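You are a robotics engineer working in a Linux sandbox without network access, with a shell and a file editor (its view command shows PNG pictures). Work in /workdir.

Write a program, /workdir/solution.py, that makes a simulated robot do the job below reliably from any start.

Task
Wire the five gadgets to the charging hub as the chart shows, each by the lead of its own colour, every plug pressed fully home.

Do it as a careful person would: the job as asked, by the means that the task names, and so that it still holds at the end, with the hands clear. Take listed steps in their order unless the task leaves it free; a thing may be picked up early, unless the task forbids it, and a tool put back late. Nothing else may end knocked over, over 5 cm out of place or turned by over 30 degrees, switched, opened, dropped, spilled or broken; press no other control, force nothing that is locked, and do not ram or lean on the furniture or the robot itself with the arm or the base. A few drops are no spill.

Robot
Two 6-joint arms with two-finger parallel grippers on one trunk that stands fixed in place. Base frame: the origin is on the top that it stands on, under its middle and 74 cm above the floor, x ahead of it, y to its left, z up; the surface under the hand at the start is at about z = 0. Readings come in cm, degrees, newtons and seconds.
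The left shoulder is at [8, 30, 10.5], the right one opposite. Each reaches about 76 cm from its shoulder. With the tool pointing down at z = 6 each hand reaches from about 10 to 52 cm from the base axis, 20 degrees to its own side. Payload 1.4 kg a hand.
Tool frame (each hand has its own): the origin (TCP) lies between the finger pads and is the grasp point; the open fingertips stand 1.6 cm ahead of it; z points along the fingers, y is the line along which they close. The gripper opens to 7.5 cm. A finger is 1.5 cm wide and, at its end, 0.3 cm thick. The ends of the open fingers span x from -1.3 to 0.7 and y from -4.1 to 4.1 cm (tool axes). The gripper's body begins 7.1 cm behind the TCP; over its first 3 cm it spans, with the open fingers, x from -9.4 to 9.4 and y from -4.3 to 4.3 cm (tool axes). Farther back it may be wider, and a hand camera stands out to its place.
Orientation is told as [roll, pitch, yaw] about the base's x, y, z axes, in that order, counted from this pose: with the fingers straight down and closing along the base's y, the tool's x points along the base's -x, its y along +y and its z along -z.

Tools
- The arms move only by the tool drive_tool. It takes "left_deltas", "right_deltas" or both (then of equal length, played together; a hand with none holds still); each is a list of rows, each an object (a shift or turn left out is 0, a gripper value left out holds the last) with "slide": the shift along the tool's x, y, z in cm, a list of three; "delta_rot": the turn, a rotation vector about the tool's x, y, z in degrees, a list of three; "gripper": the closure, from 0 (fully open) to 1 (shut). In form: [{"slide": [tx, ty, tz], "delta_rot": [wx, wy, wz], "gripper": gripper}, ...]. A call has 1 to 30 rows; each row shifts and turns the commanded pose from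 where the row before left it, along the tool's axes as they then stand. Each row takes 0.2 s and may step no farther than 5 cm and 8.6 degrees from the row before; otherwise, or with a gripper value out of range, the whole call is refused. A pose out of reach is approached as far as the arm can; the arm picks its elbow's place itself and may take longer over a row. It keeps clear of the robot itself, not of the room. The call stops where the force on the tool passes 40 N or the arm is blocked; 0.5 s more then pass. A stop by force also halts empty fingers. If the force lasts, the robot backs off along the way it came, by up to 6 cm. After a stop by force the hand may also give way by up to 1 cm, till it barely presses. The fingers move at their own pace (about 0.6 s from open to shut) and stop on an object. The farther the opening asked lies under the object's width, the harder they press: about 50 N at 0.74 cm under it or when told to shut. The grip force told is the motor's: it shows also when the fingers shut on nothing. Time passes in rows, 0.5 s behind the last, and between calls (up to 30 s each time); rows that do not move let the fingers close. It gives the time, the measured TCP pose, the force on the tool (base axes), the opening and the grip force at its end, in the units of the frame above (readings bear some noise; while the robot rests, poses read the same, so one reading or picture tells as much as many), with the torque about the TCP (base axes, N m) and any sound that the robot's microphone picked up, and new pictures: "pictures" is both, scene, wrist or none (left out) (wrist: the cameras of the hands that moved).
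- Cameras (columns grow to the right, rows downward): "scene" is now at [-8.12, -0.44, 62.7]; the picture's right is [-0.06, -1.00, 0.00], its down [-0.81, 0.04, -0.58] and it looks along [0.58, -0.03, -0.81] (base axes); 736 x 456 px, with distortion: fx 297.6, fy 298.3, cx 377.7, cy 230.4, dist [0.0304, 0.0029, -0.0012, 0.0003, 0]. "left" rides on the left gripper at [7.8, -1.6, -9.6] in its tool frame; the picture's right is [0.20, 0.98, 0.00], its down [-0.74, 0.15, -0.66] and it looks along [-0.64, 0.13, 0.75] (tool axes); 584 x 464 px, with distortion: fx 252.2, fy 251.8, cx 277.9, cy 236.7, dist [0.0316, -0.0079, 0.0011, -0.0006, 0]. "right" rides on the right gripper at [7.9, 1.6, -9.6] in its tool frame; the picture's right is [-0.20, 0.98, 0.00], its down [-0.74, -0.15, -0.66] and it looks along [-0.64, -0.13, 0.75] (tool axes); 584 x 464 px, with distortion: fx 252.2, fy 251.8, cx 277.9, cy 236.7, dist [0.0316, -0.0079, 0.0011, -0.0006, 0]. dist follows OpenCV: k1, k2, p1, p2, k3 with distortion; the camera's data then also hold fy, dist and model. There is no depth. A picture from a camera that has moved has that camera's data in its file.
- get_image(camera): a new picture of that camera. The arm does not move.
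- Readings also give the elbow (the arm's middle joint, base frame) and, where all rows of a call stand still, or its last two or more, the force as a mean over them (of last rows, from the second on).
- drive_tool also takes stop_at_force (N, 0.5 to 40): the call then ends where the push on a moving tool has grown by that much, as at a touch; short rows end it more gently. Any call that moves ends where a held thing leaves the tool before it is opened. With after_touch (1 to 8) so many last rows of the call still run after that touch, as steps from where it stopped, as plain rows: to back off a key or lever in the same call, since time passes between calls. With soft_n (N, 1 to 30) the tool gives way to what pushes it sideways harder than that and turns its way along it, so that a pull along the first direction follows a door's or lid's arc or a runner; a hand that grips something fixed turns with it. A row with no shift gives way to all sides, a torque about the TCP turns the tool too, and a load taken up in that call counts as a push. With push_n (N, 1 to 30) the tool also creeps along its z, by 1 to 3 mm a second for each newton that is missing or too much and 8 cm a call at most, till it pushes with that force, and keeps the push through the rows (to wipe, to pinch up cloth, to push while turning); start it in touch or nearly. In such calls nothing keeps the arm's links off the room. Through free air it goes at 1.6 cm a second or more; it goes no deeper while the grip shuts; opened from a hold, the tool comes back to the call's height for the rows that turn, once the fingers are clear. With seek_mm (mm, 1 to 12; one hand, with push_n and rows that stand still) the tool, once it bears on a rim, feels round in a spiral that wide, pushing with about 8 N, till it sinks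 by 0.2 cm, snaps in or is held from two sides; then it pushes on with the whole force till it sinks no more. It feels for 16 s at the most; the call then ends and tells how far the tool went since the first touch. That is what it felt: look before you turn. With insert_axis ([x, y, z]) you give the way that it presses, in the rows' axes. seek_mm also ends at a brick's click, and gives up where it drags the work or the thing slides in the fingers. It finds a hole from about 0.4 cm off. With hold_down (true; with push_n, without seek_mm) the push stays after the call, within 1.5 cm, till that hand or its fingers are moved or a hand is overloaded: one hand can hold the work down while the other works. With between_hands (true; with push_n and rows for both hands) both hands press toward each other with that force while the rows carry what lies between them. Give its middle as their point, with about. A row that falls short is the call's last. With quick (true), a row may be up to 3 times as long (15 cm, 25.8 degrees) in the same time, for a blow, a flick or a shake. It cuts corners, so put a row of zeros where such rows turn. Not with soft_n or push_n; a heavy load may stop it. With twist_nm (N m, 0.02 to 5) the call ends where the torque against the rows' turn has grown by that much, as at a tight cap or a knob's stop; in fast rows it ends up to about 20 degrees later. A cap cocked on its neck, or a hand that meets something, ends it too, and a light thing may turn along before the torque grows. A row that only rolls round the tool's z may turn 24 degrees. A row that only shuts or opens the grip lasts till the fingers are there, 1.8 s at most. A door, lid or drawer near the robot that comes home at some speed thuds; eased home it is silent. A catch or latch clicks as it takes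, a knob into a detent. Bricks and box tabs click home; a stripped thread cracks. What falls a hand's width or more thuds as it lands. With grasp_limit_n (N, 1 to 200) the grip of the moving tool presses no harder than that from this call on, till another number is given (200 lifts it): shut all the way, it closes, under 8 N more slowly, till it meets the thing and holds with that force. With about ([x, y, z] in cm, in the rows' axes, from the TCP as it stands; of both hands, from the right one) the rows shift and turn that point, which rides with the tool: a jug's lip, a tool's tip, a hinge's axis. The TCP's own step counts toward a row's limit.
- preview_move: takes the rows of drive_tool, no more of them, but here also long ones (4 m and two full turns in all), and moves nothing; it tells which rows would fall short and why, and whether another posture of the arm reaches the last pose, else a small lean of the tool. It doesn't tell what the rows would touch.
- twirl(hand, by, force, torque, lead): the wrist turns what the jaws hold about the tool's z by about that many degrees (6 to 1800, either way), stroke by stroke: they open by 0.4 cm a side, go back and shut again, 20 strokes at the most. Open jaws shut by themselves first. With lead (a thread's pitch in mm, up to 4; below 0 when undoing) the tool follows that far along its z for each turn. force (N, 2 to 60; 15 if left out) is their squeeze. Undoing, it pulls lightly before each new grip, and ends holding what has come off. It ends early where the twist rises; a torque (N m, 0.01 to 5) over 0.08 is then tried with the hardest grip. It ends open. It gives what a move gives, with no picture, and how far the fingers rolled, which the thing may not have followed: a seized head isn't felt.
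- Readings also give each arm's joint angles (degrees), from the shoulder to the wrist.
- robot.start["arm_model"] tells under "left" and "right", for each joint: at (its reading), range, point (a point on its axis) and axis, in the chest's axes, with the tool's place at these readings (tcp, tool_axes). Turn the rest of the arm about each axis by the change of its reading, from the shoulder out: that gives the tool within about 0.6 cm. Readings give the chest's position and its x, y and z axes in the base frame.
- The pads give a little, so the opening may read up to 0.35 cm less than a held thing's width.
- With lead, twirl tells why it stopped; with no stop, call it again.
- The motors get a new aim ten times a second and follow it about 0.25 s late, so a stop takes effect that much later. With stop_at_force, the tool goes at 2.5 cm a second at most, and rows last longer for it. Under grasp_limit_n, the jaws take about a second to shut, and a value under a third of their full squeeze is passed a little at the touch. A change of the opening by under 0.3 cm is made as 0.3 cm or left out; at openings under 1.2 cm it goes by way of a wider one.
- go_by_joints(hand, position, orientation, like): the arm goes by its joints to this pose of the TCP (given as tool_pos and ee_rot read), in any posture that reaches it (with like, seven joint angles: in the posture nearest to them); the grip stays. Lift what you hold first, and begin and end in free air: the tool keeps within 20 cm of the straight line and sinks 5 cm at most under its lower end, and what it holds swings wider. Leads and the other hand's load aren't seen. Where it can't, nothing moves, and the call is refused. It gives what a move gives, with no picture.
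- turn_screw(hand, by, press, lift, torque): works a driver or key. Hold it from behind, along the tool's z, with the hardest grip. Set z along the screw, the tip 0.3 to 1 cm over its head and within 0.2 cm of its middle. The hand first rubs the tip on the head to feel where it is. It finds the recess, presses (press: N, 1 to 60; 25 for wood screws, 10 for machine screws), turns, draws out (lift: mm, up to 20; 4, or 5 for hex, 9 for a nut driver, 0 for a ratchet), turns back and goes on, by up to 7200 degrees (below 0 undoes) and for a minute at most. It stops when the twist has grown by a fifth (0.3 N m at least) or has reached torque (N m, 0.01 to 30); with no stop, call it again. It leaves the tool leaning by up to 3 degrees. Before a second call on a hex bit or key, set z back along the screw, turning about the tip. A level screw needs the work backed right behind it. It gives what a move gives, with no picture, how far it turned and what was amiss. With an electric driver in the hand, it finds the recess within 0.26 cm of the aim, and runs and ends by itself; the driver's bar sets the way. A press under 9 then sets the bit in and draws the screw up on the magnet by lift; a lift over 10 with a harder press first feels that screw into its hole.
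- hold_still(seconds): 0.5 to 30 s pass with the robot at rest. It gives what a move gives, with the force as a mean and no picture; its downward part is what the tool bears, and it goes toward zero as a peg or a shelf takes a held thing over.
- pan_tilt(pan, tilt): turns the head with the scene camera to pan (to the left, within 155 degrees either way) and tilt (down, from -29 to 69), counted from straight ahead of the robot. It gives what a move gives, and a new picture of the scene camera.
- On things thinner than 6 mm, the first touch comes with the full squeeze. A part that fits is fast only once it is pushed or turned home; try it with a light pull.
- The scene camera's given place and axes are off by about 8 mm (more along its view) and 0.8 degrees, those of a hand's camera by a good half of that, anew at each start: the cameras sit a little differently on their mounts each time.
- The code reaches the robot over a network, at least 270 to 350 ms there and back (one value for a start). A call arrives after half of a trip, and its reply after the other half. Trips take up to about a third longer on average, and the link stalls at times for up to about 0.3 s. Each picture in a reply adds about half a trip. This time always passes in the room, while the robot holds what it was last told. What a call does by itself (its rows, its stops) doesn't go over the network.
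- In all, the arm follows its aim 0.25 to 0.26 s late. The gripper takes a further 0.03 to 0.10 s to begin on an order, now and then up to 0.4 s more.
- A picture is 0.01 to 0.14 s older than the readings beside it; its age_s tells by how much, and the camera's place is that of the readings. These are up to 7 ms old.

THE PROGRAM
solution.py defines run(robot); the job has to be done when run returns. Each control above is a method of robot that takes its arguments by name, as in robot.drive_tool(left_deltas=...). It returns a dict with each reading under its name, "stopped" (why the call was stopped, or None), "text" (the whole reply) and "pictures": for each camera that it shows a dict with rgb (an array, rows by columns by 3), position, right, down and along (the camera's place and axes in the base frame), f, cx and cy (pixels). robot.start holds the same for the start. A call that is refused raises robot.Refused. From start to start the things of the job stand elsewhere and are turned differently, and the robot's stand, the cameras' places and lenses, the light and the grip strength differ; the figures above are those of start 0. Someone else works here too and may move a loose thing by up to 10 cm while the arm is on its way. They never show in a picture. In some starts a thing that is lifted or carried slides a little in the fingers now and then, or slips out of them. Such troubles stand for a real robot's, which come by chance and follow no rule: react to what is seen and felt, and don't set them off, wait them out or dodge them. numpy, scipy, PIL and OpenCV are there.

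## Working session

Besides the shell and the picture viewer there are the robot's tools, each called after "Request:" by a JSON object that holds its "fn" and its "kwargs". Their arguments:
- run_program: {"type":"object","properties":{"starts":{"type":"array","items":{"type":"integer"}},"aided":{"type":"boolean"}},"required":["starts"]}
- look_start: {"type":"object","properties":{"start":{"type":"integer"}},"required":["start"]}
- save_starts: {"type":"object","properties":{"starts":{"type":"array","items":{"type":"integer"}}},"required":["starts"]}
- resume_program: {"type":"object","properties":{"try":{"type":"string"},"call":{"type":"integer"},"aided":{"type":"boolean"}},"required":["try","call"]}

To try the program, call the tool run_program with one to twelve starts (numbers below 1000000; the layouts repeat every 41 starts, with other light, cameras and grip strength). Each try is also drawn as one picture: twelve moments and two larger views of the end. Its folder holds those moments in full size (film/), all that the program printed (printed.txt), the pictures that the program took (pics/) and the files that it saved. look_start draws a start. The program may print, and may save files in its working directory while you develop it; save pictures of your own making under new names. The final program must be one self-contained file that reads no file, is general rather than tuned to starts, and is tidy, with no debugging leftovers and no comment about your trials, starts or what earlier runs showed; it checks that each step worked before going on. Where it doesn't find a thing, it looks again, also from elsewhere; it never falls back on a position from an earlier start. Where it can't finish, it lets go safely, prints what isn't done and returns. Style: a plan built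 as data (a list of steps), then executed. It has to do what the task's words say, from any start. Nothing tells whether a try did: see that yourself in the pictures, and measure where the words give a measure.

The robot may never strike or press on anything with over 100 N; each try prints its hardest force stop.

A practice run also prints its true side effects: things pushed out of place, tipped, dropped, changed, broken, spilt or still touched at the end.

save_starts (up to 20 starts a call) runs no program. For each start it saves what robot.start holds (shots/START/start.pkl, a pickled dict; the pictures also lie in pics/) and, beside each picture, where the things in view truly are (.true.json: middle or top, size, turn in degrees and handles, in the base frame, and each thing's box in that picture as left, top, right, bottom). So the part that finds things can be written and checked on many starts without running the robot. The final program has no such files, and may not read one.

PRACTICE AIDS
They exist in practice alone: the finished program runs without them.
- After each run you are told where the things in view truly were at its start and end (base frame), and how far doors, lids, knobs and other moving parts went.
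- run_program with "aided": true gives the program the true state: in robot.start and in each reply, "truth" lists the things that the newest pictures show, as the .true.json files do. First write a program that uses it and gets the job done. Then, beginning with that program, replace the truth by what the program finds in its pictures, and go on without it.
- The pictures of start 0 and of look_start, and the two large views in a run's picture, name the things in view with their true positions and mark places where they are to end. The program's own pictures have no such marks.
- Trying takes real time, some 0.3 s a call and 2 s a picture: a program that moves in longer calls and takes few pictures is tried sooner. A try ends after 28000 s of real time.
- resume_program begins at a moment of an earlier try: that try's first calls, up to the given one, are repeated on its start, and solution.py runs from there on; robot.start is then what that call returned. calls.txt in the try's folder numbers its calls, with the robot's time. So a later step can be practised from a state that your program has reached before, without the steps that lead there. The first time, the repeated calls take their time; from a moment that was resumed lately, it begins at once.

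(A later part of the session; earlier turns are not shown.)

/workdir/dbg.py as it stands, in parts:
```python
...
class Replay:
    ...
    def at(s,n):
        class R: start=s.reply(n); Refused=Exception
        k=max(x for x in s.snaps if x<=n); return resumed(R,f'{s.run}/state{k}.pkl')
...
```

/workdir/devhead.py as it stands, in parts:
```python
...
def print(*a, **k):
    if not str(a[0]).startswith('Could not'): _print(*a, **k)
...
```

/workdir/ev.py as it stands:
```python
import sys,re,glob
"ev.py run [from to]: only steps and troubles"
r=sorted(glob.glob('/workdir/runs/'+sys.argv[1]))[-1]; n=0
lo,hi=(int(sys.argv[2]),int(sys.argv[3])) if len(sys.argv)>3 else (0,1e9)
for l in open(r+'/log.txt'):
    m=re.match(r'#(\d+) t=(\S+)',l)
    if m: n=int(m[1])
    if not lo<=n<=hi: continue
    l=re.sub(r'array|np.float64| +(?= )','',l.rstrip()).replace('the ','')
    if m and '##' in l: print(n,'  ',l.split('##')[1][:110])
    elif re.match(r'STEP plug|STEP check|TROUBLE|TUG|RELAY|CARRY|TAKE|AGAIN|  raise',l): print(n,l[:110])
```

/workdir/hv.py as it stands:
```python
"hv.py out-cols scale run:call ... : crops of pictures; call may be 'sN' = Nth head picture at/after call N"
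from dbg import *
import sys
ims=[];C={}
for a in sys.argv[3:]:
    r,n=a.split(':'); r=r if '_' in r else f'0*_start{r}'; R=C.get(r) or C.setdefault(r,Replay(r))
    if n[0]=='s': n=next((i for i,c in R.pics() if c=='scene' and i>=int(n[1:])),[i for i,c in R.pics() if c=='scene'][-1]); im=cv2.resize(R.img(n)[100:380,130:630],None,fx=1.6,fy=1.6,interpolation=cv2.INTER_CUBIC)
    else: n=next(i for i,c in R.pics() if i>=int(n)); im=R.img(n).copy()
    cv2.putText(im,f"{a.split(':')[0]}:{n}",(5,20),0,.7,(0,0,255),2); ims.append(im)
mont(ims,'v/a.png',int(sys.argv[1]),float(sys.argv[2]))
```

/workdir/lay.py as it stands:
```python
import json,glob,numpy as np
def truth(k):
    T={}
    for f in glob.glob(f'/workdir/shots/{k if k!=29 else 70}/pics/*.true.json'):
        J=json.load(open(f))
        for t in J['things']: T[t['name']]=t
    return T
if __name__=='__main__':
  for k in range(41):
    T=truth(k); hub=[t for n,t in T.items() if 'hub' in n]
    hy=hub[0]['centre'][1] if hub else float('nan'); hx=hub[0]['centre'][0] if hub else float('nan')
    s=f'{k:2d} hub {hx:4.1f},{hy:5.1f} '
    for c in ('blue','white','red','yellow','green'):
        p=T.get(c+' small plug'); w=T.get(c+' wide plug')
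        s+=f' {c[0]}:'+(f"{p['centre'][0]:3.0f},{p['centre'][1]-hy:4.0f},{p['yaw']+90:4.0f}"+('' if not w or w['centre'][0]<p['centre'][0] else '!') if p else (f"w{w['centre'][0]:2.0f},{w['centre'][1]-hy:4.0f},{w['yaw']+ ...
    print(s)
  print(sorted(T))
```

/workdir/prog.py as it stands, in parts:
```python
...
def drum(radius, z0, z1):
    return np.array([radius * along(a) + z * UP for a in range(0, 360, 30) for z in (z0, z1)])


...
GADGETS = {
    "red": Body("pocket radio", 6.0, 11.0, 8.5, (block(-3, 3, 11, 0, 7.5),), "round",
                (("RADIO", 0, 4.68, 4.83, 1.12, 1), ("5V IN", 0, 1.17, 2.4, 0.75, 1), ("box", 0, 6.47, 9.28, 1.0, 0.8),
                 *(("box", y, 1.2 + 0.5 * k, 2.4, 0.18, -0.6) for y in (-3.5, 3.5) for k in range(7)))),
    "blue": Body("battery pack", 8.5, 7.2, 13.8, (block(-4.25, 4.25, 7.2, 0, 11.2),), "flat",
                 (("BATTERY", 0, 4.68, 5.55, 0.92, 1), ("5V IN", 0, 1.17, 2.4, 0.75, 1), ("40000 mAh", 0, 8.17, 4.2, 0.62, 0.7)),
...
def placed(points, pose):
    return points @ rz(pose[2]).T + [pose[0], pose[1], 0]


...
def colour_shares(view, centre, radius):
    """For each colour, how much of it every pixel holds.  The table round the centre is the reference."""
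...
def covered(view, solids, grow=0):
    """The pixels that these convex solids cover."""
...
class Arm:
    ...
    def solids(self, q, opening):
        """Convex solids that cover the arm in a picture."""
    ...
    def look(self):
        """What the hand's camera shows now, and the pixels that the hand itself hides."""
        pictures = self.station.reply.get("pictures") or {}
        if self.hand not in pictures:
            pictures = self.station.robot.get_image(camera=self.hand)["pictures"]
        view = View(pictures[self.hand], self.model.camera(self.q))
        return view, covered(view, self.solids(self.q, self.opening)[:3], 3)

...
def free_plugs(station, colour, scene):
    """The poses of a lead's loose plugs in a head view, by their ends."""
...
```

View /workdir/v/a.png

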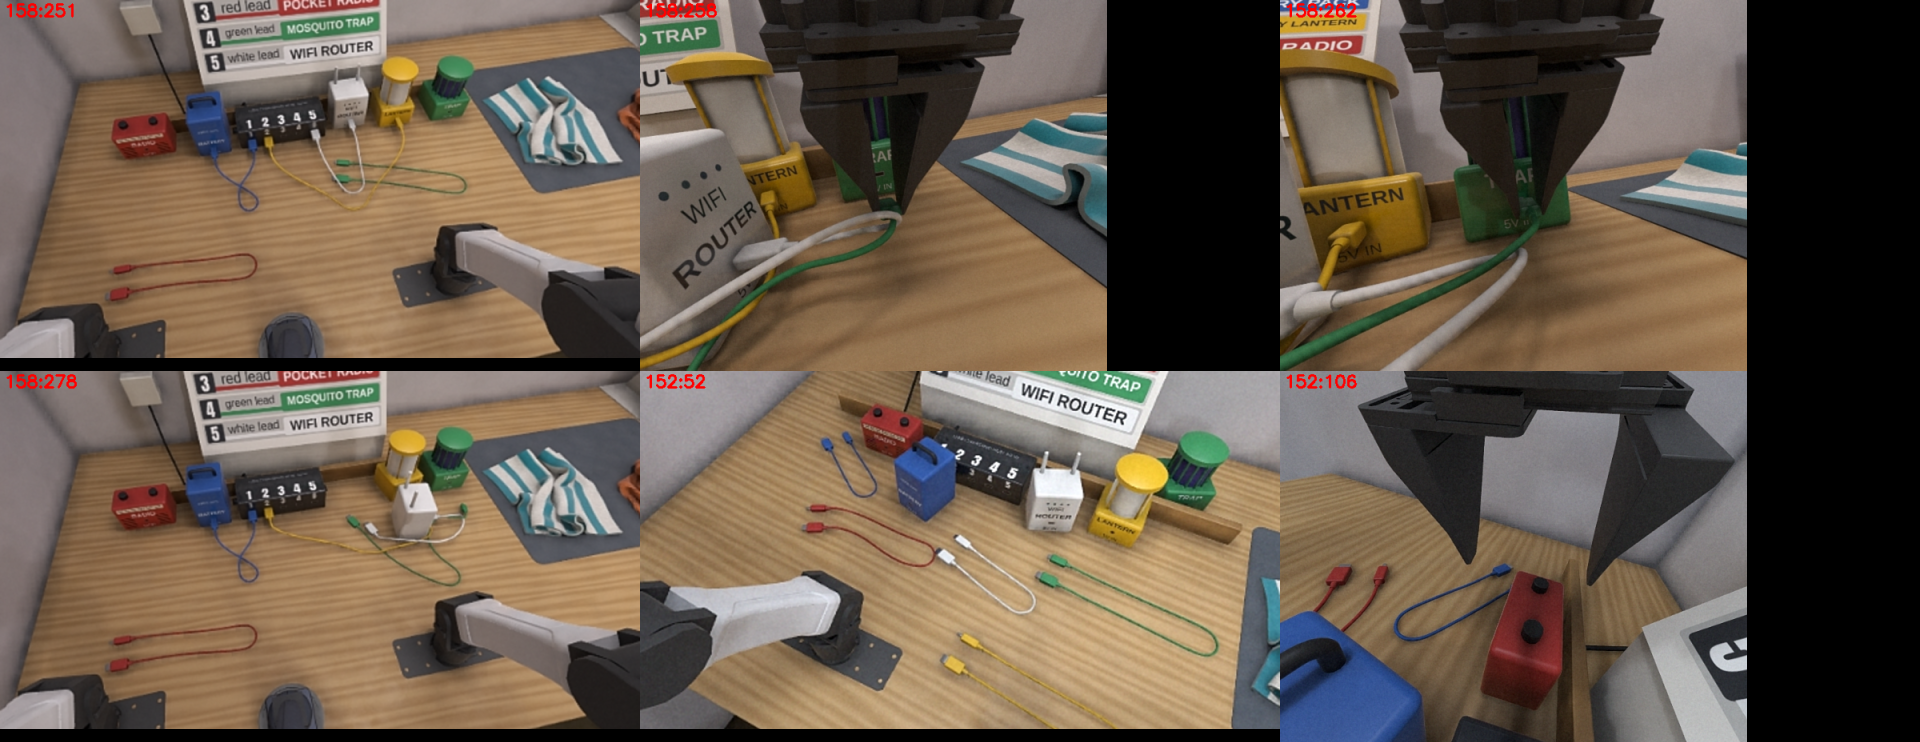

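```bash
cd /workdir && for s in 155 163; do echo == $s; python3 ev.py 022_start$s | grep -v "heard: snap\|raise" | cut -c1-105 | head -58; done
```

```text
== 155
68 STEP plug blue lead into battery pack
69 TAKE blue gadget [40.15 35.19 62.17] left
88 STEP plug blue lead into port 1
92 TAKE blue hub [34.53 33.23 45.26] left
111 STEP plug green lead into mosquito trap
115 RELAY green gadget [ 38.33 -13.52 132.62] [ 29.19 -13.52 30. ] left [-0.05 0.26 1.75] [-0.67 -0.12 -0
132 TAKE green gadget [ 28.53 -13.3 39.45] right
151 STEP plug green lead into port 4
155 RELAY green hub [ 38.93 -28. 165.54] [ 29.19 -10. -45. ] right [-0.05 -0. 1.66] [-0.67 0. -0.74]
172 TROUBLE green plug for hub is nowhere to be seen
172 STEP plug green lead into port 4
173 TROUBLE green plug for hub is nowhere to be seen
173 STEP plug yellow lead into emergency lantern
176 TUG yellow gadget [ 31.85 -2.75 113.97] [ 29.19 -15.46 431.97] [ -7. -12.12 0. ] right [ 0.34 0. -0.9
192 TUG yellow gadget [ 27.85 -15.25 113.1 ] [ 29.25 -20.14 431.1 ] [-1.04 -5.91 0. ] right [ 0.67 0. -0.
208 RELAY yellow gadget [ 29.18 -19.41 117.26] [ 29.19 -13.41 0. ] right [-1.99 0.27 1.83] [ 0.34 -0.15 -
227 TAKE yellow gadget [ 30.03 -12.77 30.74] right
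235 TROUBLE emergency lantern is no longer where it was
238 STEP plug yellow lead into emergency lantern
244 TUG yellow gadget [ 29.49 -12.21 19.6 ] [ 24.57 -13.63 355.6 ] [-4.6 -3.86 0. ] right [ 0. 0. -1.]
258 TAKE yellow gadget [ 25.68 -17.28 -3.4 ] right
266 TROUBLE emergency lantern is no longer where it was
269 STEP plug yellow lead into port 2
273 TAKE yellow hub [ 27.23 -15.66 66.24] right
302 STEP plug white lead into wifi router
308 TROUBLE no arm gets at gadget's socket for white lead
308 STEP plug white lead into wifi router
311 TROUBLE no arm gets at gadget's socket for white lead
311 STEP plug white lead into port 5
312 TUG white hub [19.66 10. 60.69] [ 16.93 5.57 414.69] [ 7. -12.12 0. ] left [ 0. 0. -1.]
324 TUG white hub [26.33 -2.01 62.66] [ 20.65 -10.38 422.66] [ 1.04 -5.91 0. ] right [ 0. 0. -1.]
336 TAKE white hub [25.35 -6.68 69.48] right
367     ['stopped in row 5 (right hand): force on tool passed its limit at 46 N (readings are from after 
367 TROUBLE right arm stopped: stopped in row 5 (right hand): force on tool passed its limit at 46 N (rea
370 STEP plug white lead into port 5
374 TAKE white hub [ 22.7 1.58 135.83] right
381 TROUBLE this is white plug for gadget
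384 STEP plug red lead into pocket radio
388 TAKE red gadget [19.24 40.74 89.57] left
405 STEP plug red lead into port 3
409 TUG red hub [16.76 35.73 95.25] [ 19.82 25.5 119.25] [10.72 -9. 0. ] right [ 0.67 0. -0.74]
423 RELAY red hub [ 20.73 28.91 122.67] [35.19 10.91 0. ] right [-2.65 0.26 1.75] [ 0.67 -0.12 -0.73]
441 TUG red hub [31.69 13.52 41.41] [ 28.1 9.82 431.41] [-5. 8.66 0. ] left [ 0. 0. -1.]
455 TAKE red hub [24.89 23.25 62.2 ] right
471 TAKE red hub [31.13 14.27 54.62] right
485 TAKE red hub [31.11 14.28 52.41] right
497 TROUBLE red plug does not lie as it should
499 STEP plug red lead into port 3
503 TUG red hub [31.08 14.3 52.71] [ 27.93 10.19 430.71] [-5. 8.66 0. ] left [ 0. 0. -1.]
517 TAKE red hub [25. 23.53 62.58] right
533 TUG red hub [31.45 14.47 47.77] [ 28.07 10.52 425.77] [-5. 8.66 0. ] left [ 0. 0. -1.]
545 TAKE red hub [25.34 23.91 56.81] right
560 TAKE red hub [30.25 13.92 37.49] left
575 TAKE red hub [31. 13.49 53.09] right
587 TROUBLE red plug does not lie as it should
589 STEP check that every plug is home
594 TROUBLE gadgets do not stand against rail
595 TROUBLE gadgets do not stand against rail
== 163
59 CARRY red [ 43.17 32.3 -26.21] [47.41 33.23 0. ] left [ 0. 0. -1.]
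83 CARRY white [42.56 -9.7 -2.6 ] [ 44.16 -11.76 0. ] right [ 0. 0. -1.]
105 STEP plug green lead into mosquito trap
106 TUG green gadget [42.68 -0.48 78.93] [ 40.75 -5.06 390.93] [-10.72 -9. 0. ] right [ 0.67 0. -0.74]
120 TUG green gadget [ 28.99 -6.44 104.44] [ 30.21 -14.46 452.44] [ -2.43 -13.79 0. ] right [ 0. 0. -1.]
134 TAKE green gadget [ 28.24 -22.82 83.47] right
142     ["right hand out of reach, approached as far as arm can: row 17 (row 17: arm would meet robot's b
142 TROUBLE right arm stopped: it fell short
144 STEP plug green lead into mosquito trap
148 TAKE green gadget [ 29.85 -25.1 75.3 ] right
163 TAKE green gadget [ 36.77 -27.14 29.55] right
179 TAKE green gadget [ 35.38 -30.03 31.65] right
195 RELAY green gadget [ 26.02 -18.03 114.4 ] [ 32.26 -24.03 0. ] right [-1.4 0. 1.6] [ 0. 0. -1.]
210 TAKE green gadget [ 35.53 -29.41 18.55] right
224 TAKE green gadget [ 35.14 -28.99 2.54] right
236 TROUBLE green plug does not lie as it should
238 STEP plug green lead into port 4
242 TAKE green hub [ 32.65 -23.67 28.93] right
261 STEP plug blue lead into battery pack
265 RELAY blue gadget [33.97 33.87 92.96] [35.26 36.87 0. ] left [-1.99 0. 1.74] [ 0.34 0. -0.94]
281 TAKE blue gadget [35.15 37.64 40.03] left
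300 STEP plug blue lead into port 1
304 TAKE blue hub [29.56 34.16 77.59] left
323 STEP plug red lead into pocket radio
327 RELAY red gadget [25.16 21.98 55.64] [35.26 27.98 0. ] left [-2.65 0. 1.66] [ 0.67 0. -0.74]
342 TAKE red gadget [35.08 28.2 14.34] left
362 STEP plug red lead into port 3
366 RELAY red hub [23.01 27.12 40.63] [29.26 21.12 0. ] left [-1.99 0. 1.74] [ 0.34 0. -0.94]
382 TAKE red hub [28.56 23.09 11.95] left
404 STEP plug yellow lead into emergency lantern
408 TUG yellow gadget [21.66 -3.39 99.87] [ 22.34 -8.54 453.87] [ 2.43 -13.79 0. ] right [ 0. 0. -1.]
422 TAKE yellow gadget [ 27.97 -15.35 71.84] right
440 STEP plug yellow lead into port 2
444 TAKE yellow hub [17.51 -4.23 89.22] right
465 STEP plug white lead into wifi router
469 TAKE white gadget [ 20.32 11.6 128.54] right
496 STEP plug white lead into port 5
500 TAKE white hub [ 20.35 4.57 103.18] right
520 STEP check that every plug is home
525 STEP plug green lead into mosquito trap
526 TROUBLE green plug for gadget is nowhere to be seen
526 STEP plug green lead into mosquito trap
527 TROUBLE green plug for gadget is nowhere to be seen
527 STEP check that every plug is home
529 STEP plug green lead into mosquito trap
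530 TROUBLE green plug for gadget is nowhere to be seen
530 STEP plug green lead into mosquito trap
531 TUG green gadget [ 40.83 -44.83 282. ] [ 39.41 -25.81 318. ] [-10.72 9. 0. ] right [ 0.67 0. -0.74]
544 TUG green gadget [ 41.3 -44.84 288. ] [ 38.7 -25.72 318. ] [-10.72 9. 0. ] right [ 0.67 0. -0.74]
557 TUG green gadget [ 40.2 -44.58 282. ] [ 38.67 -26.02 318. ] [-10.72 9. 0. ] right [ 0.67 0. -0.74]
571 TAKE green gadget [ 35.47 -28.9 -33.93] right
587 TAKE green gadget [ 34.68 -26.39 -32.29] right
603 TAKE green gadget [ 34.72 -27.01 -31.47] right
615 TROUBLE green plug does not lie as it should
617 STEP check that every plug is home
```

```bash
cd /workdir && python3 hv.py 4 0.6 155:s40 155:s66 155:s114 155:s131 155:s154 155:s171 163:s40 163:s105 163:s133 163:s147 163:s162 163:s178  163:s194 163:s209 163:s223 163:s241; grep '^width' runs/022_start163/log.txt | head -14 | tr '\n' ' '
```

```text
width 0.0 0.4 width 0.15 0.4 width 0.83 1.4 width 0.83 1.4 width 0.83 1.4 width 0.83 1.4 width 1.72 1.4 width 0.83 1.4 width 0.83 1.4 width 1.69 1.8 width 1.32 1.4 width 1.32 1.4 width 1.71 1.8 width 1.11 1.2 
```

View /workdir/v/a.png

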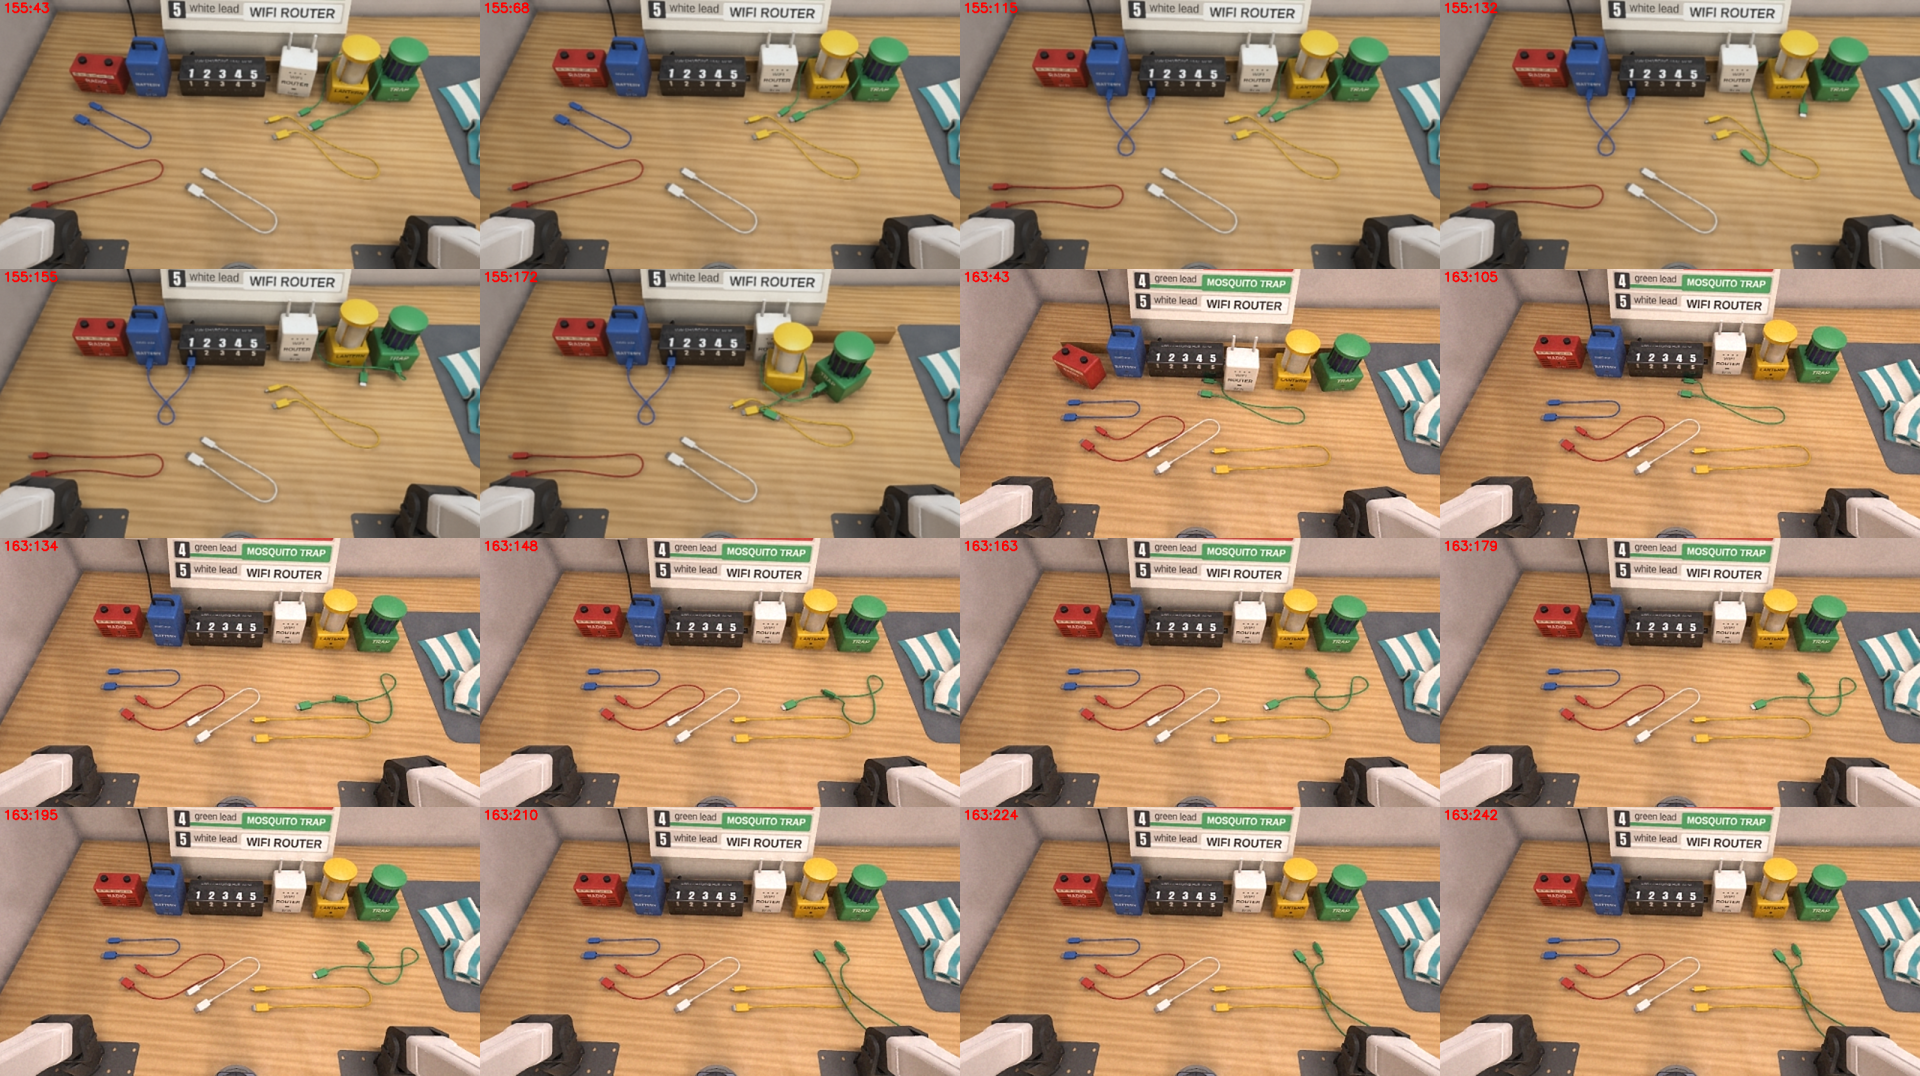

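```bash
cd /workdir && for s in 149 150; do echo == $s; python3 ev.py 022_start$s | grep -v "heard: snap\|raise" | cut -c1-105 | head -62; done; python3 - <<'EOF'
from lay import *
for k in range(41):
    T=truth(k)
    o=[(n,t['centre'],t.get('size')) for n,t in T.items() if n.endswith('lead') and (t['centre'][2]>0.65 or t['centre'][0]>38)]
    if o: print(k,o)
EOF
```

```text
== 149
73 CARRY blue [41.62 28.9 29.24] [46.01 30.58 0. ] left [ 0.91 0. -0.42]
97 STEP plug white lead into wifi router
98 TAKE white gadget [34.77 7.58 75.54] right
125 TROUBLE white plug does not go into wifi router
128 STEP plug white lead into wifi router
144 TAKE white gadget [38.9 -0.88 29.61] right
167 STEP plug white lead into port 5
171 TAKE white hub [30.84 11.4 91.99] right
190 STEP plug green lead into mosquito trap
194 TAKE green gadget [32.11 -0.19 91.95] right
213 STEP plug green lead into port 4
217 TAKE green hub [28.01 -8.83 74.58] right
233 STEP plug yellow lead into port 2
237 RELAY yellow hub [ 15.52 5.79 115.95] [35.11 14.79 0. ] right [-2.65 0. 1.66] [ 0.67 0. -0.74]
254 TAKE yellow hub [34.59 15.83 43.74] left
259 TROUBLE this is yellow plug for gadget
262 STEP plug yellow lead into port 2
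266 TUG yellow hub [ 9.97 5.07 126.43] [ 15.09 -0.99 144.43] [13.16 4.79 0. ] right [ 0. 0. -1.]
280 RELAY yellow hub [ 17.82 4.28 177.16] [ 29.11 10.28 -15. ] left [-1.4 0. 1.6] [ 0. 0. -1.]
296 TAKE yellow hub [ 26.11 9.97 -100.29] left
310 TAKE yellow hub [ 27.95 10.85 -103.52] left
324 TAKE yellow hub [ 31.98 11.86 -78.95] left
344 STEP plug yellow lead into emergency lantern
348 TAKE yellow gadget [35.01 23.29 85.9 ] right
367 STEP plug blue lead into battery pack
371 TUG blue gadget [ 33.12 42.44 124.79] [ 36.07 38.21 466.79] [ -7. -12.12 0. ] left [ 0. 0. -1.]
384 TUG blue gadget [ 25.46 30.42 120.44] [ 26.99 25.68 444.44] [ 7.66 -6.43 0. ] left [ 0. 0. -1.]
396 RELAY blue gadget [ 31.13 27.28 109.48] [32.11 30.28 0. ] left [-1.4 -0.25 1.69] [ 0. 0.16 -0.99]
398 TROUBLE left arm cannot reach that far
400 STEP plug blue lead into battery pack
404 RELAY blue gadget [ 31.09 27.25 111.03] [32.11 30.25 0. ] left [-1.4 -0.25 1.69] [ 0. 0.16 -0.99]
406 TROUBLE left arm cannot reach that far
408 STEP plug blue lead into port 1
412 TUG blue hub [34.86 24.36 90.77] [ 34.81 19.17 438.77] [-5.64 -2.05 0. ] left [ 0. 0. -1.]
424 TUG blue hub [ 28.98 22.79 102.62] [ 30.21 17.74 456.62] [-5. -8.66 0. ] left [ 0. 0. -1.]
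436 RELAY blue hub [ 23.21 14.32 124.35] [35.11 23.32 15. ] right [-2.65 -0.26 1.75] [ 0.67 0.12 -0.73]
454 TAKE blue hub [35.08 23.14 12.62] left
472 STEP plug red lead into pocket radio
476 TROUBLE red plug for gadget is nowhere to be seen
476 STEP plug red lead into pocket radio
477 TROUBLE red plug for gadget is nowhere to be seen
477 STEP plug red lead into port 3
478 TROUBLE red plug for hub is nowhere to be seen
478 STEP plug red lead into port 3
479 TROUBLE red plug for hub is nowhere to be seen
479 STEP check that every plug is home
481 STEP plug blue lead into battery pack
482 TAKE blue gadget [ 37.45 14.47 -13.73] left
501 STEP plug red lead into pocket radio
505 TROUBLE red plug for gadget is nowhere to be seen
505 STEP plug red lead into pocket radio
506 TROUBLE red plug for gadget is nowhere to be seen
506 STEP plug red lead into port 3
507 TROUBLE red plug for hub is nowhere to be seen
507 STEP plug red lead into port 3
508 TROUBLE red plug for hub is nowhere to be seen
508 STEP check that every plug is home
510 STEP plug red lead into pocket radio
511 TROUBLE red plug for gadget is nowhere to be seen
511 STEP plug red lead into pocket radio
512 TROUBLE red plug for gadget is nowhere to be seen
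512 STEP plug red lead into port 3
== 150
68 STEP plug white lead into wifi router
69 TAKE white gadget [38.27 9.21 84.48] right
88 STEP plug white lead into port 5
92 TAKE white hub [ 35.48 7.87 111.67] right
109 TAKE white hub [35.14 3.26 35.07] right
116 TROUBLE white plug has slipped
119 STEP plug white lead into port 5
123 TAKE white hub [37.99 2.75 23.05] right
138 TAKE white hub [35.16 6.48 35.87] right
152 TAKE white hub [32.57 1.28 26.8 ] right
174 TROUBLE white plug does not go into hub
177 STEP plug green lead into mosquito trap
181 TAKE green gadget [ 36.34 -11.04 62.89] right
199 STEP plug green lead into port 4
203 TAKE green hub [ 31.31 -11.96 71.56] right
220 STEP plug red lead into pocket radio
224 RELAY red gadget [ 35.92 45.58 122.06] [35.38 36.58 0. ] left [-1.99 0.27 1.83] [ 0.34 -0.15 -0.93]
242 TAKE red gadget [35.78 38.93 61.62] left
259 STEP plug red lead into port 3
263 TAKE red hub [ 32.06 41.45 108.95] left
282 STEP plug yellow lead into emergency lantern
286 TUG yellow gadget [ 20.37 -14.34 116.97] [ 27.52 -28.1 458.97] [ 7.66 -6.43 0. ] right [ 0. 0. -1.]
298 TUG yellow gadget [ 29.36 -19.21 100.29] [ 32.2 -29.85 448.29] [-3. -5.2 0. ] right [ 0. 0. -1.]
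310 TAKE yellow gadget [ 32.74 -18.66 94.14] right
328 STEP plug yellow lead into port 2
332 TUG yellow hub [ 31.4 -20.51 44.97] [ 27.14 -25. 404.97] [-5. -8.66 0. ] right [ 0. 0. -1.]
346 RELAY yellow hub [ 24.89 -26.55 55.91] [32.38 -8.55 0. ] right [-2.65 0. 1.66] [ 0.67 0. -0.74]
360 TAKE yellow hub [32.5 -7.89 13. ] left
380 STEP plug blue lead into battery pack
384 TAKE blue gadget [36.14 26.6 60.46] left
403 STEP plug blue lead into port 1
407 TAKE blue hub [32.1 30.19 56.54] left
426 STEP check that every plug is home
431 STEP plug white lead into port 5
432 TROUBLE white plug for hub is nowhere to be seen
432 STEP plug white lead into port 5
433 TUG white hub [48.26 -0.27 0.64] [ 38.91 -4.42 108.64] [-4.6 -3.86 0. ] right [ 0. 0. -1.]
445 TAKE white hub [37.91 -2.45 6.59] right
451     ['stopped in row 5 (right hand): held thing left tool; commanded pose is now measured one']
451 TROUBLE right arm stopped: stopped in row 5 (right hand): held thing left tool; commanded pose is now
454 STEP check that every plug is home
459 STEP plug white lead into port 5
460 TAKE white hub [37.55 0.09 21.85] right
476 TAKE white hub [28.89 -2.54 27.37] right
492 TAKE white hub [33.76 -1.99 7.55] right
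522     ['stopped in row 1 (right hand): force on tool passed its limit at 40 N (readings are from after 
524 TROUBLE white plug does not go into hub
526     ["right hand out of reach, approached as far as arm can: row 1 (row 1: arm can't take that pose f
526 STEP plug white lead into port 5
530 TAKE white hub [ 40.59 -4.17 -39.09] right
536     ['stopped in row 5 (right hand): held thing left tool; commanded pose is now measured one']
536 TROUBLE right arm stopped: stopped in row 5 (right hand): held thing left tool; commanded pose is now
539 STEP check that every plug is home
2 [('green lead', [38.2, -27.9, 0.2], None)]
4 [('white lead', [25.0, -9.9, 1.3], None)]
14 [('blue lead', [41.2, 23.4, 0.2], None), ('green lead', [38.3, -33.0, 0.2], None)]
23 [('green lead', [39.7, -11.0, 4.8], None)]
31 [('white lead', [39.3, 3.0, 0.2], None)]
32 [('green lead', [46.3, -25.4, 3.7], None)]
```

```bash
cd /workdir && python3 hv.py 4 0.6 149:s96 149:s236 149:s475 149:s370 150:s67 150:s91 150:s108 150:s122 146:s40 146:s120 146:s170 146:s215 162:s40 162:s80 162:s95 162:s112; grep '^width' runs/022_start150/log.txt | head -8 | tr '\n' ' '; grep '  plugs red' runs/022_start149/log.txt | head -3;  python3 ev.py 022_start146 | cut -c1-100;  python3 ev.py 022_start162 | cut -c1-100
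```

```text
width 1.32 1.4 width 0.92 1.8 width 1.8 1.8 width 0.92 1.8 width 0.92 1.8 width 1.8 1.8 width 1.28 1.4 width 1.72 1.8   plugs red [([16.1, 29.5, 98.2], -0.09, 0.47), ([18.8, 20.7, -85.2], -0.1, 0.48), ([23.5, 24.2, 98.9], -0.11, 0.46)]
  plugs red [([16.1, 29.3, 98.0], -0.06, 0.52), ([18.5, 23.8, 94.7], -0.13, 0.45)]
  plugs red [([16.1, 29.5, 96.5], -0.07, 0.5), ([18.9, 20.6, -84.0], -0.1, 0.5)]
63 CARRY blue [42.45 18.52 -3.21] [46.16 20.58 0. ] left [ 0.91 0. -0.42]
86 CARRY white [ 43.16 -10.92 21.44] [ 44.16 -11.82 0. ] right [ 0. 0. -1.]
110 STEP plug green lead into mosquito trap
111 RELAY green gadget [ 37.75 1.09 121.28] [35.26 -7.91 0. ] right [-1.4 0. 1.6] [ 0. 0. -1.]
128 TAKE green gadget [34.77 -6.21 63.42] right
144 TAKE green gadget [ 32.96 0.08 109.31] right
159 TUG green gadget [ 29.91 -29.64 248.28] [ 32.65 -22.14 260.28] [3. 5.2 0. ] right [ 0. 0. -1.]
172 TAKE green gadget [37.56 -7.4 25.93] right
188 TAKE green gadget [31.44 -5.83 87.51] right
190 TROUBLE green plug is no longer where it was
192 STEP plug green lead into mosquito trap
196 TAKE green gadget [31.45 -5.82 85. ] right
210 TROUBLE green plug for gadget is nowhere to be seen
210 STEP plug green lead into port 4
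211 RELAY green hub [ 36.29 -11.85 98.18] [35.26 -8.85 0. ] right [-1.99 0. 1.74] [ 0.34 0. -0.94]
213 TROUBLE green plug points another way than it seemed
215 STEP plug green lead into port 4
78 STEP plug blue lead into battery pack
79 RELAY blue gadget [35.85 31.77 92.43] [35.33 37.77 0. ] left [-1.99 0. 1.74] [ 0.34 0. -0.94]
93 TROUBLE blue plug for gadget is nowhere to be seen
93 STEP plug blue lead into battery pack
94 TUG blue gadget [35.38 38.28 12.81] [ 29.56 36.31 396.81] [ -2.43 -13.79 0. ] left [ 0. 0. -1.]
108 TROUBLE blue plug for gadget is nowhere to be seen
108 STEP plug blue lead into port 1
109 RELAY blue hub [ 29.09 27.32 120.04] [35.33 15.32 30. ] left [-1.3 -0. 1.6] [ 0. 0. -1.]
111 TROUBLE blue plug points another way than it seemed
113 STEP plug blue lead into port 1
```

View /workdir/v/a.png

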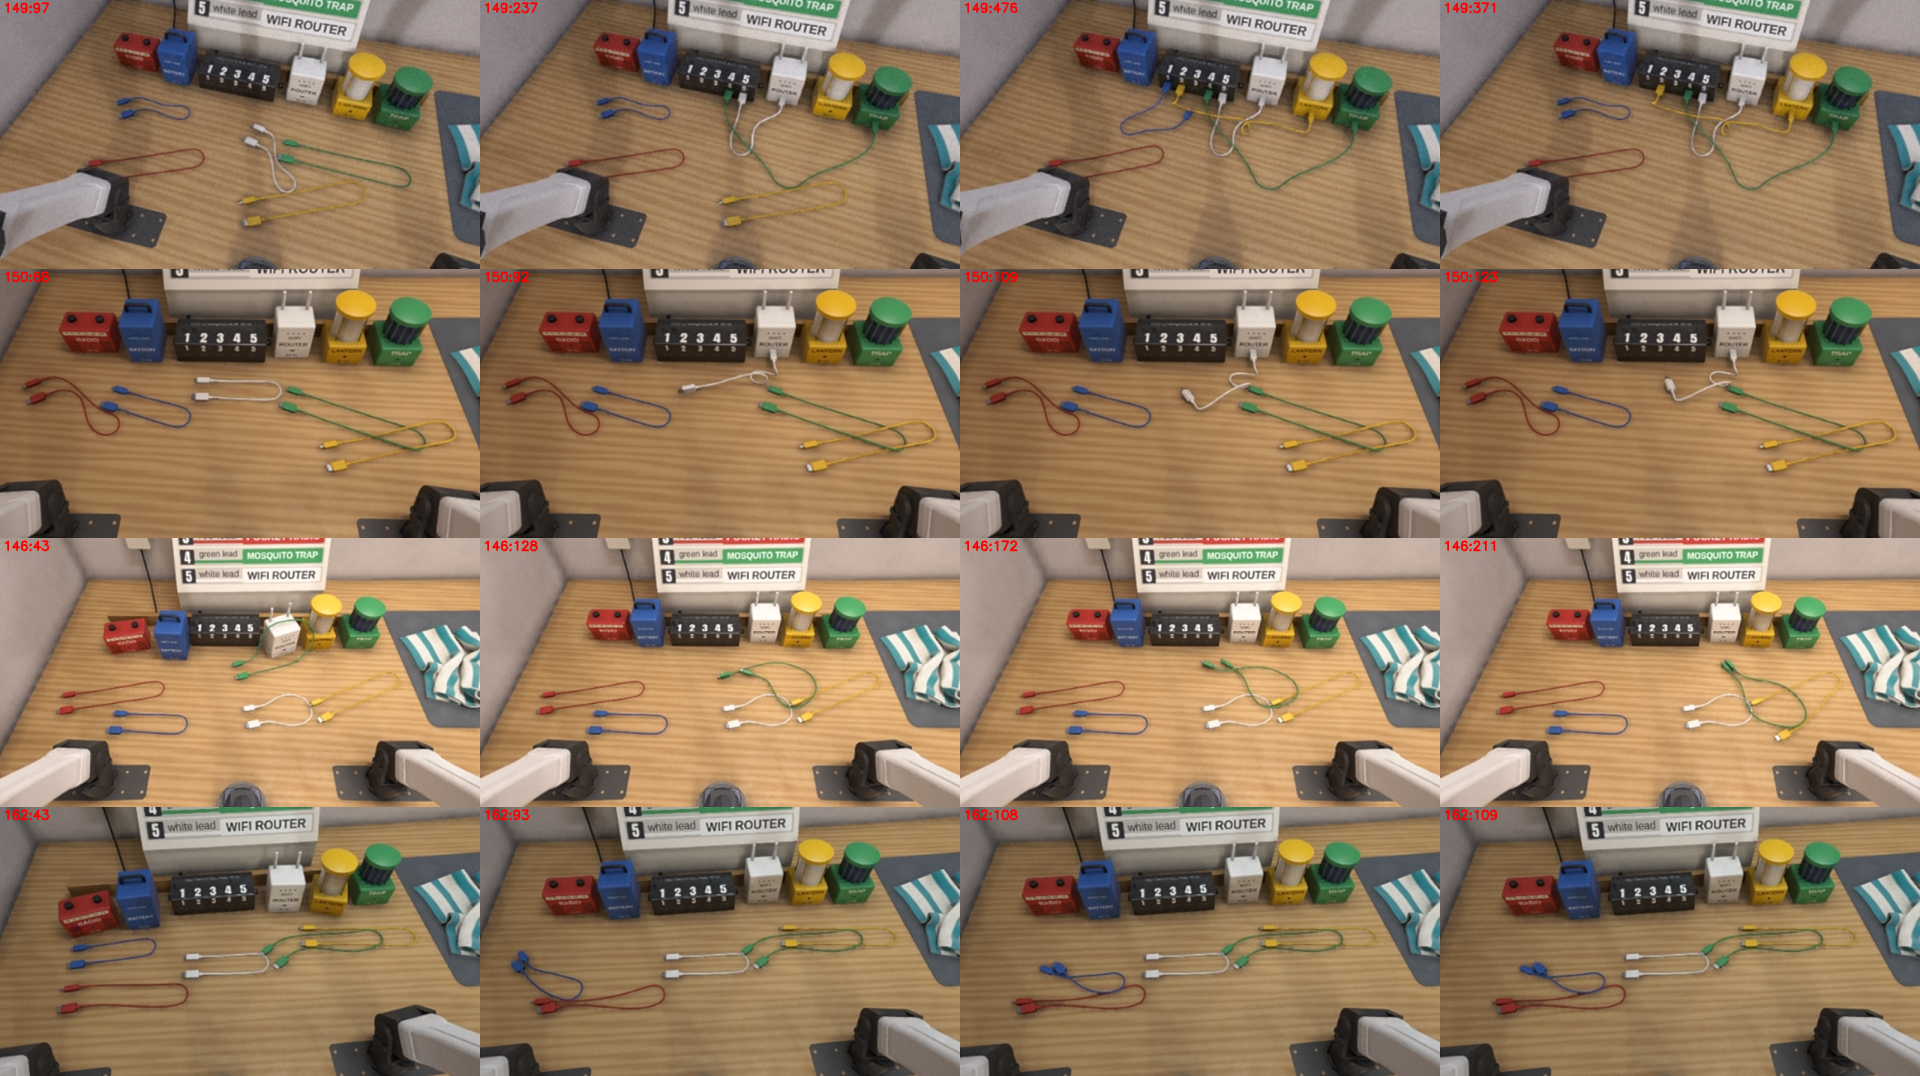

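```bash
cd /workdir && grep -h -A1 '^calibrated' runs/022_start152/log.txt | cut -c1-420; grep -h '^pushed' runs/022_start152/log.txt | head -3;  python3 - <<'EOF'
from dbg import *
import prog; prog.note=lambda *a:None
# truth vs head estimates of the plugs at the first survey
for r in sorted(glob.glob('runs/022_start*')):
    R=Replay(r[5:]); n=[x for x in R.snaps if x>36][0]+1; st=R.at(n); T={t['name']:t for t in R.C[n][2]['truth']}
    _,_,view,_=R.look(n); robot = [drum(4.5, 0, 25), *(solid for arm in st.arms for solid in arm.solids(arm.q, arm.opening))]
    st.scene=view,covered(view,robot,1),colour_shares(view,st.hub-[15,0,0],25); out=[]
    for c in GADGETS:
        for e,p in free_plugs(st,c,st.scene).items():
            t=T.get(f"{c} {'wide' if e=='hub' else 'small'} plug")
            if t: out.append(np.r_[placed(np.array([-1.25,0,0]),p)[:2]-t['centre'][:2]])
    print(r[-3:],len(out),np.median(out,0),st.hub[:2],[l.split(']')[0][7:] for l in open(r+'/log.txt') if l.startswith('pushed')][:5])
EOF
```

```text
calibrated [1376 1614 1796 1266 1168  853  871 1016  785  575  842  903 1583  623 1203 1619 1654  637 1288  509  189  998 1558] [-0.37  0.64 -0.39  0.16 -0.55 -0.39] [ 0.34  1.06  0.97 -3.6   0.62  0.95 -0.02  0.18 -0.07 -0.03  0.24 -0.05 -0.25  0.5  -1.99  0.17 -0.72] [-0.65  1.31  1.09 -1.13 -2.32  1.26  0.23  0.14 -0.09  0.37  0.35 -0.45  0.84 -0.86 -2.06  0.04 -1.07]
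hub [46.13 24.2   0.  ] [ 0.61 -0.78  0.  ] 0.7393006
pushed [ 2.94 -0.02  1.9 ] 2.052813298188716
146 10 [0.05 0.  ] [47.26  4.58] ['[ 0.78 -0.09  0.62', '[ 0.28  0.18 -0.06', '[ 0.8  -0.05  0.52', '[0.75 0.15 0.43']
147 10 [0.   0.09] [47.27 -5.42] ['[0.63 0.11 0.42', '[ 0.76 -0.09  0.48', '[ 0.8  -0.11  0.52', '[ 0.67 -0.1   0.46', '[0.8  0.05 0.63']
149 8 [-0.12  0.07] [47.11 14.58] ['[ 0.87 -0.07  0.49', '[0.88 0.02 0.5 ', '[ 0.87 -0.04  0.55', '[0.92 0.01 0.6 ', '[ 0.8 -0.   0.5']
150 10 [0.17 0.05] [47.38  4.61] ['[ 0.77 -0.04  0.41', '[ 0.76 -0.1   0.55', '[0.74 0.05 0.32']
152 10 [-0.62 -0.31] [46.13 24.2 ] ['[ 2.94 -0.02  1.9 ']
154 10 [-0.06  0.1 ] [47.21  4.62] ['[0.7  0.   0.41', '[ 0.81 -0.03  0.42', '[ 0.75 -0.29  0.61']
155 9 [-0.01  0.03] [47.19  4.59] ['[0.7  0.02 0.55', '[1.04 0.34 0.72', '[0.75 0.12 0.5 ']
157 10 [-0.01  0.04] [47.3   4.53] ['[ 0.67 -0.03  0.32', '[ 0.61 -0.23  0.27', '[ 0.8  -0.12  0.44', '[0.67 0.18 0.38']
158 9 [-0.03  0.07] [47.24 -5.4 ] ['[0.77 0.22 0.27', '[ 0.74 -0.05  0.61', '[ 0.84 -0.05  0.52', '[ 0.75 -0.31  0.86', '[0.88 0.25 0.71']
161 10 [0.12 0.11] [47.35 44.63] ['[ 0.93 -0.21  0.06', '[0.71 0.01 0.44', '[ 0.73 -0.06  0.49', '[ 0.79 -0.19  0.58', '[0.79 0.09 0.44']
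162 10 [0.03 0.04] [47.33 -0.4 ] ['[0.84 0.   0.48', '[0.88 0.02 0.81', '[0.95 0.36 0.77', '[0.85 0.05 0.88', '[ 0.91 -0.14  0.61']
163 10 [-0.04  0.07] [47.26  4.64] ['[ 0.76 -0.03  0.6 ', '[0.82 0.17 0.57', '[0.67 0.08 0.46', '[0.78 0.03 0.63']
```

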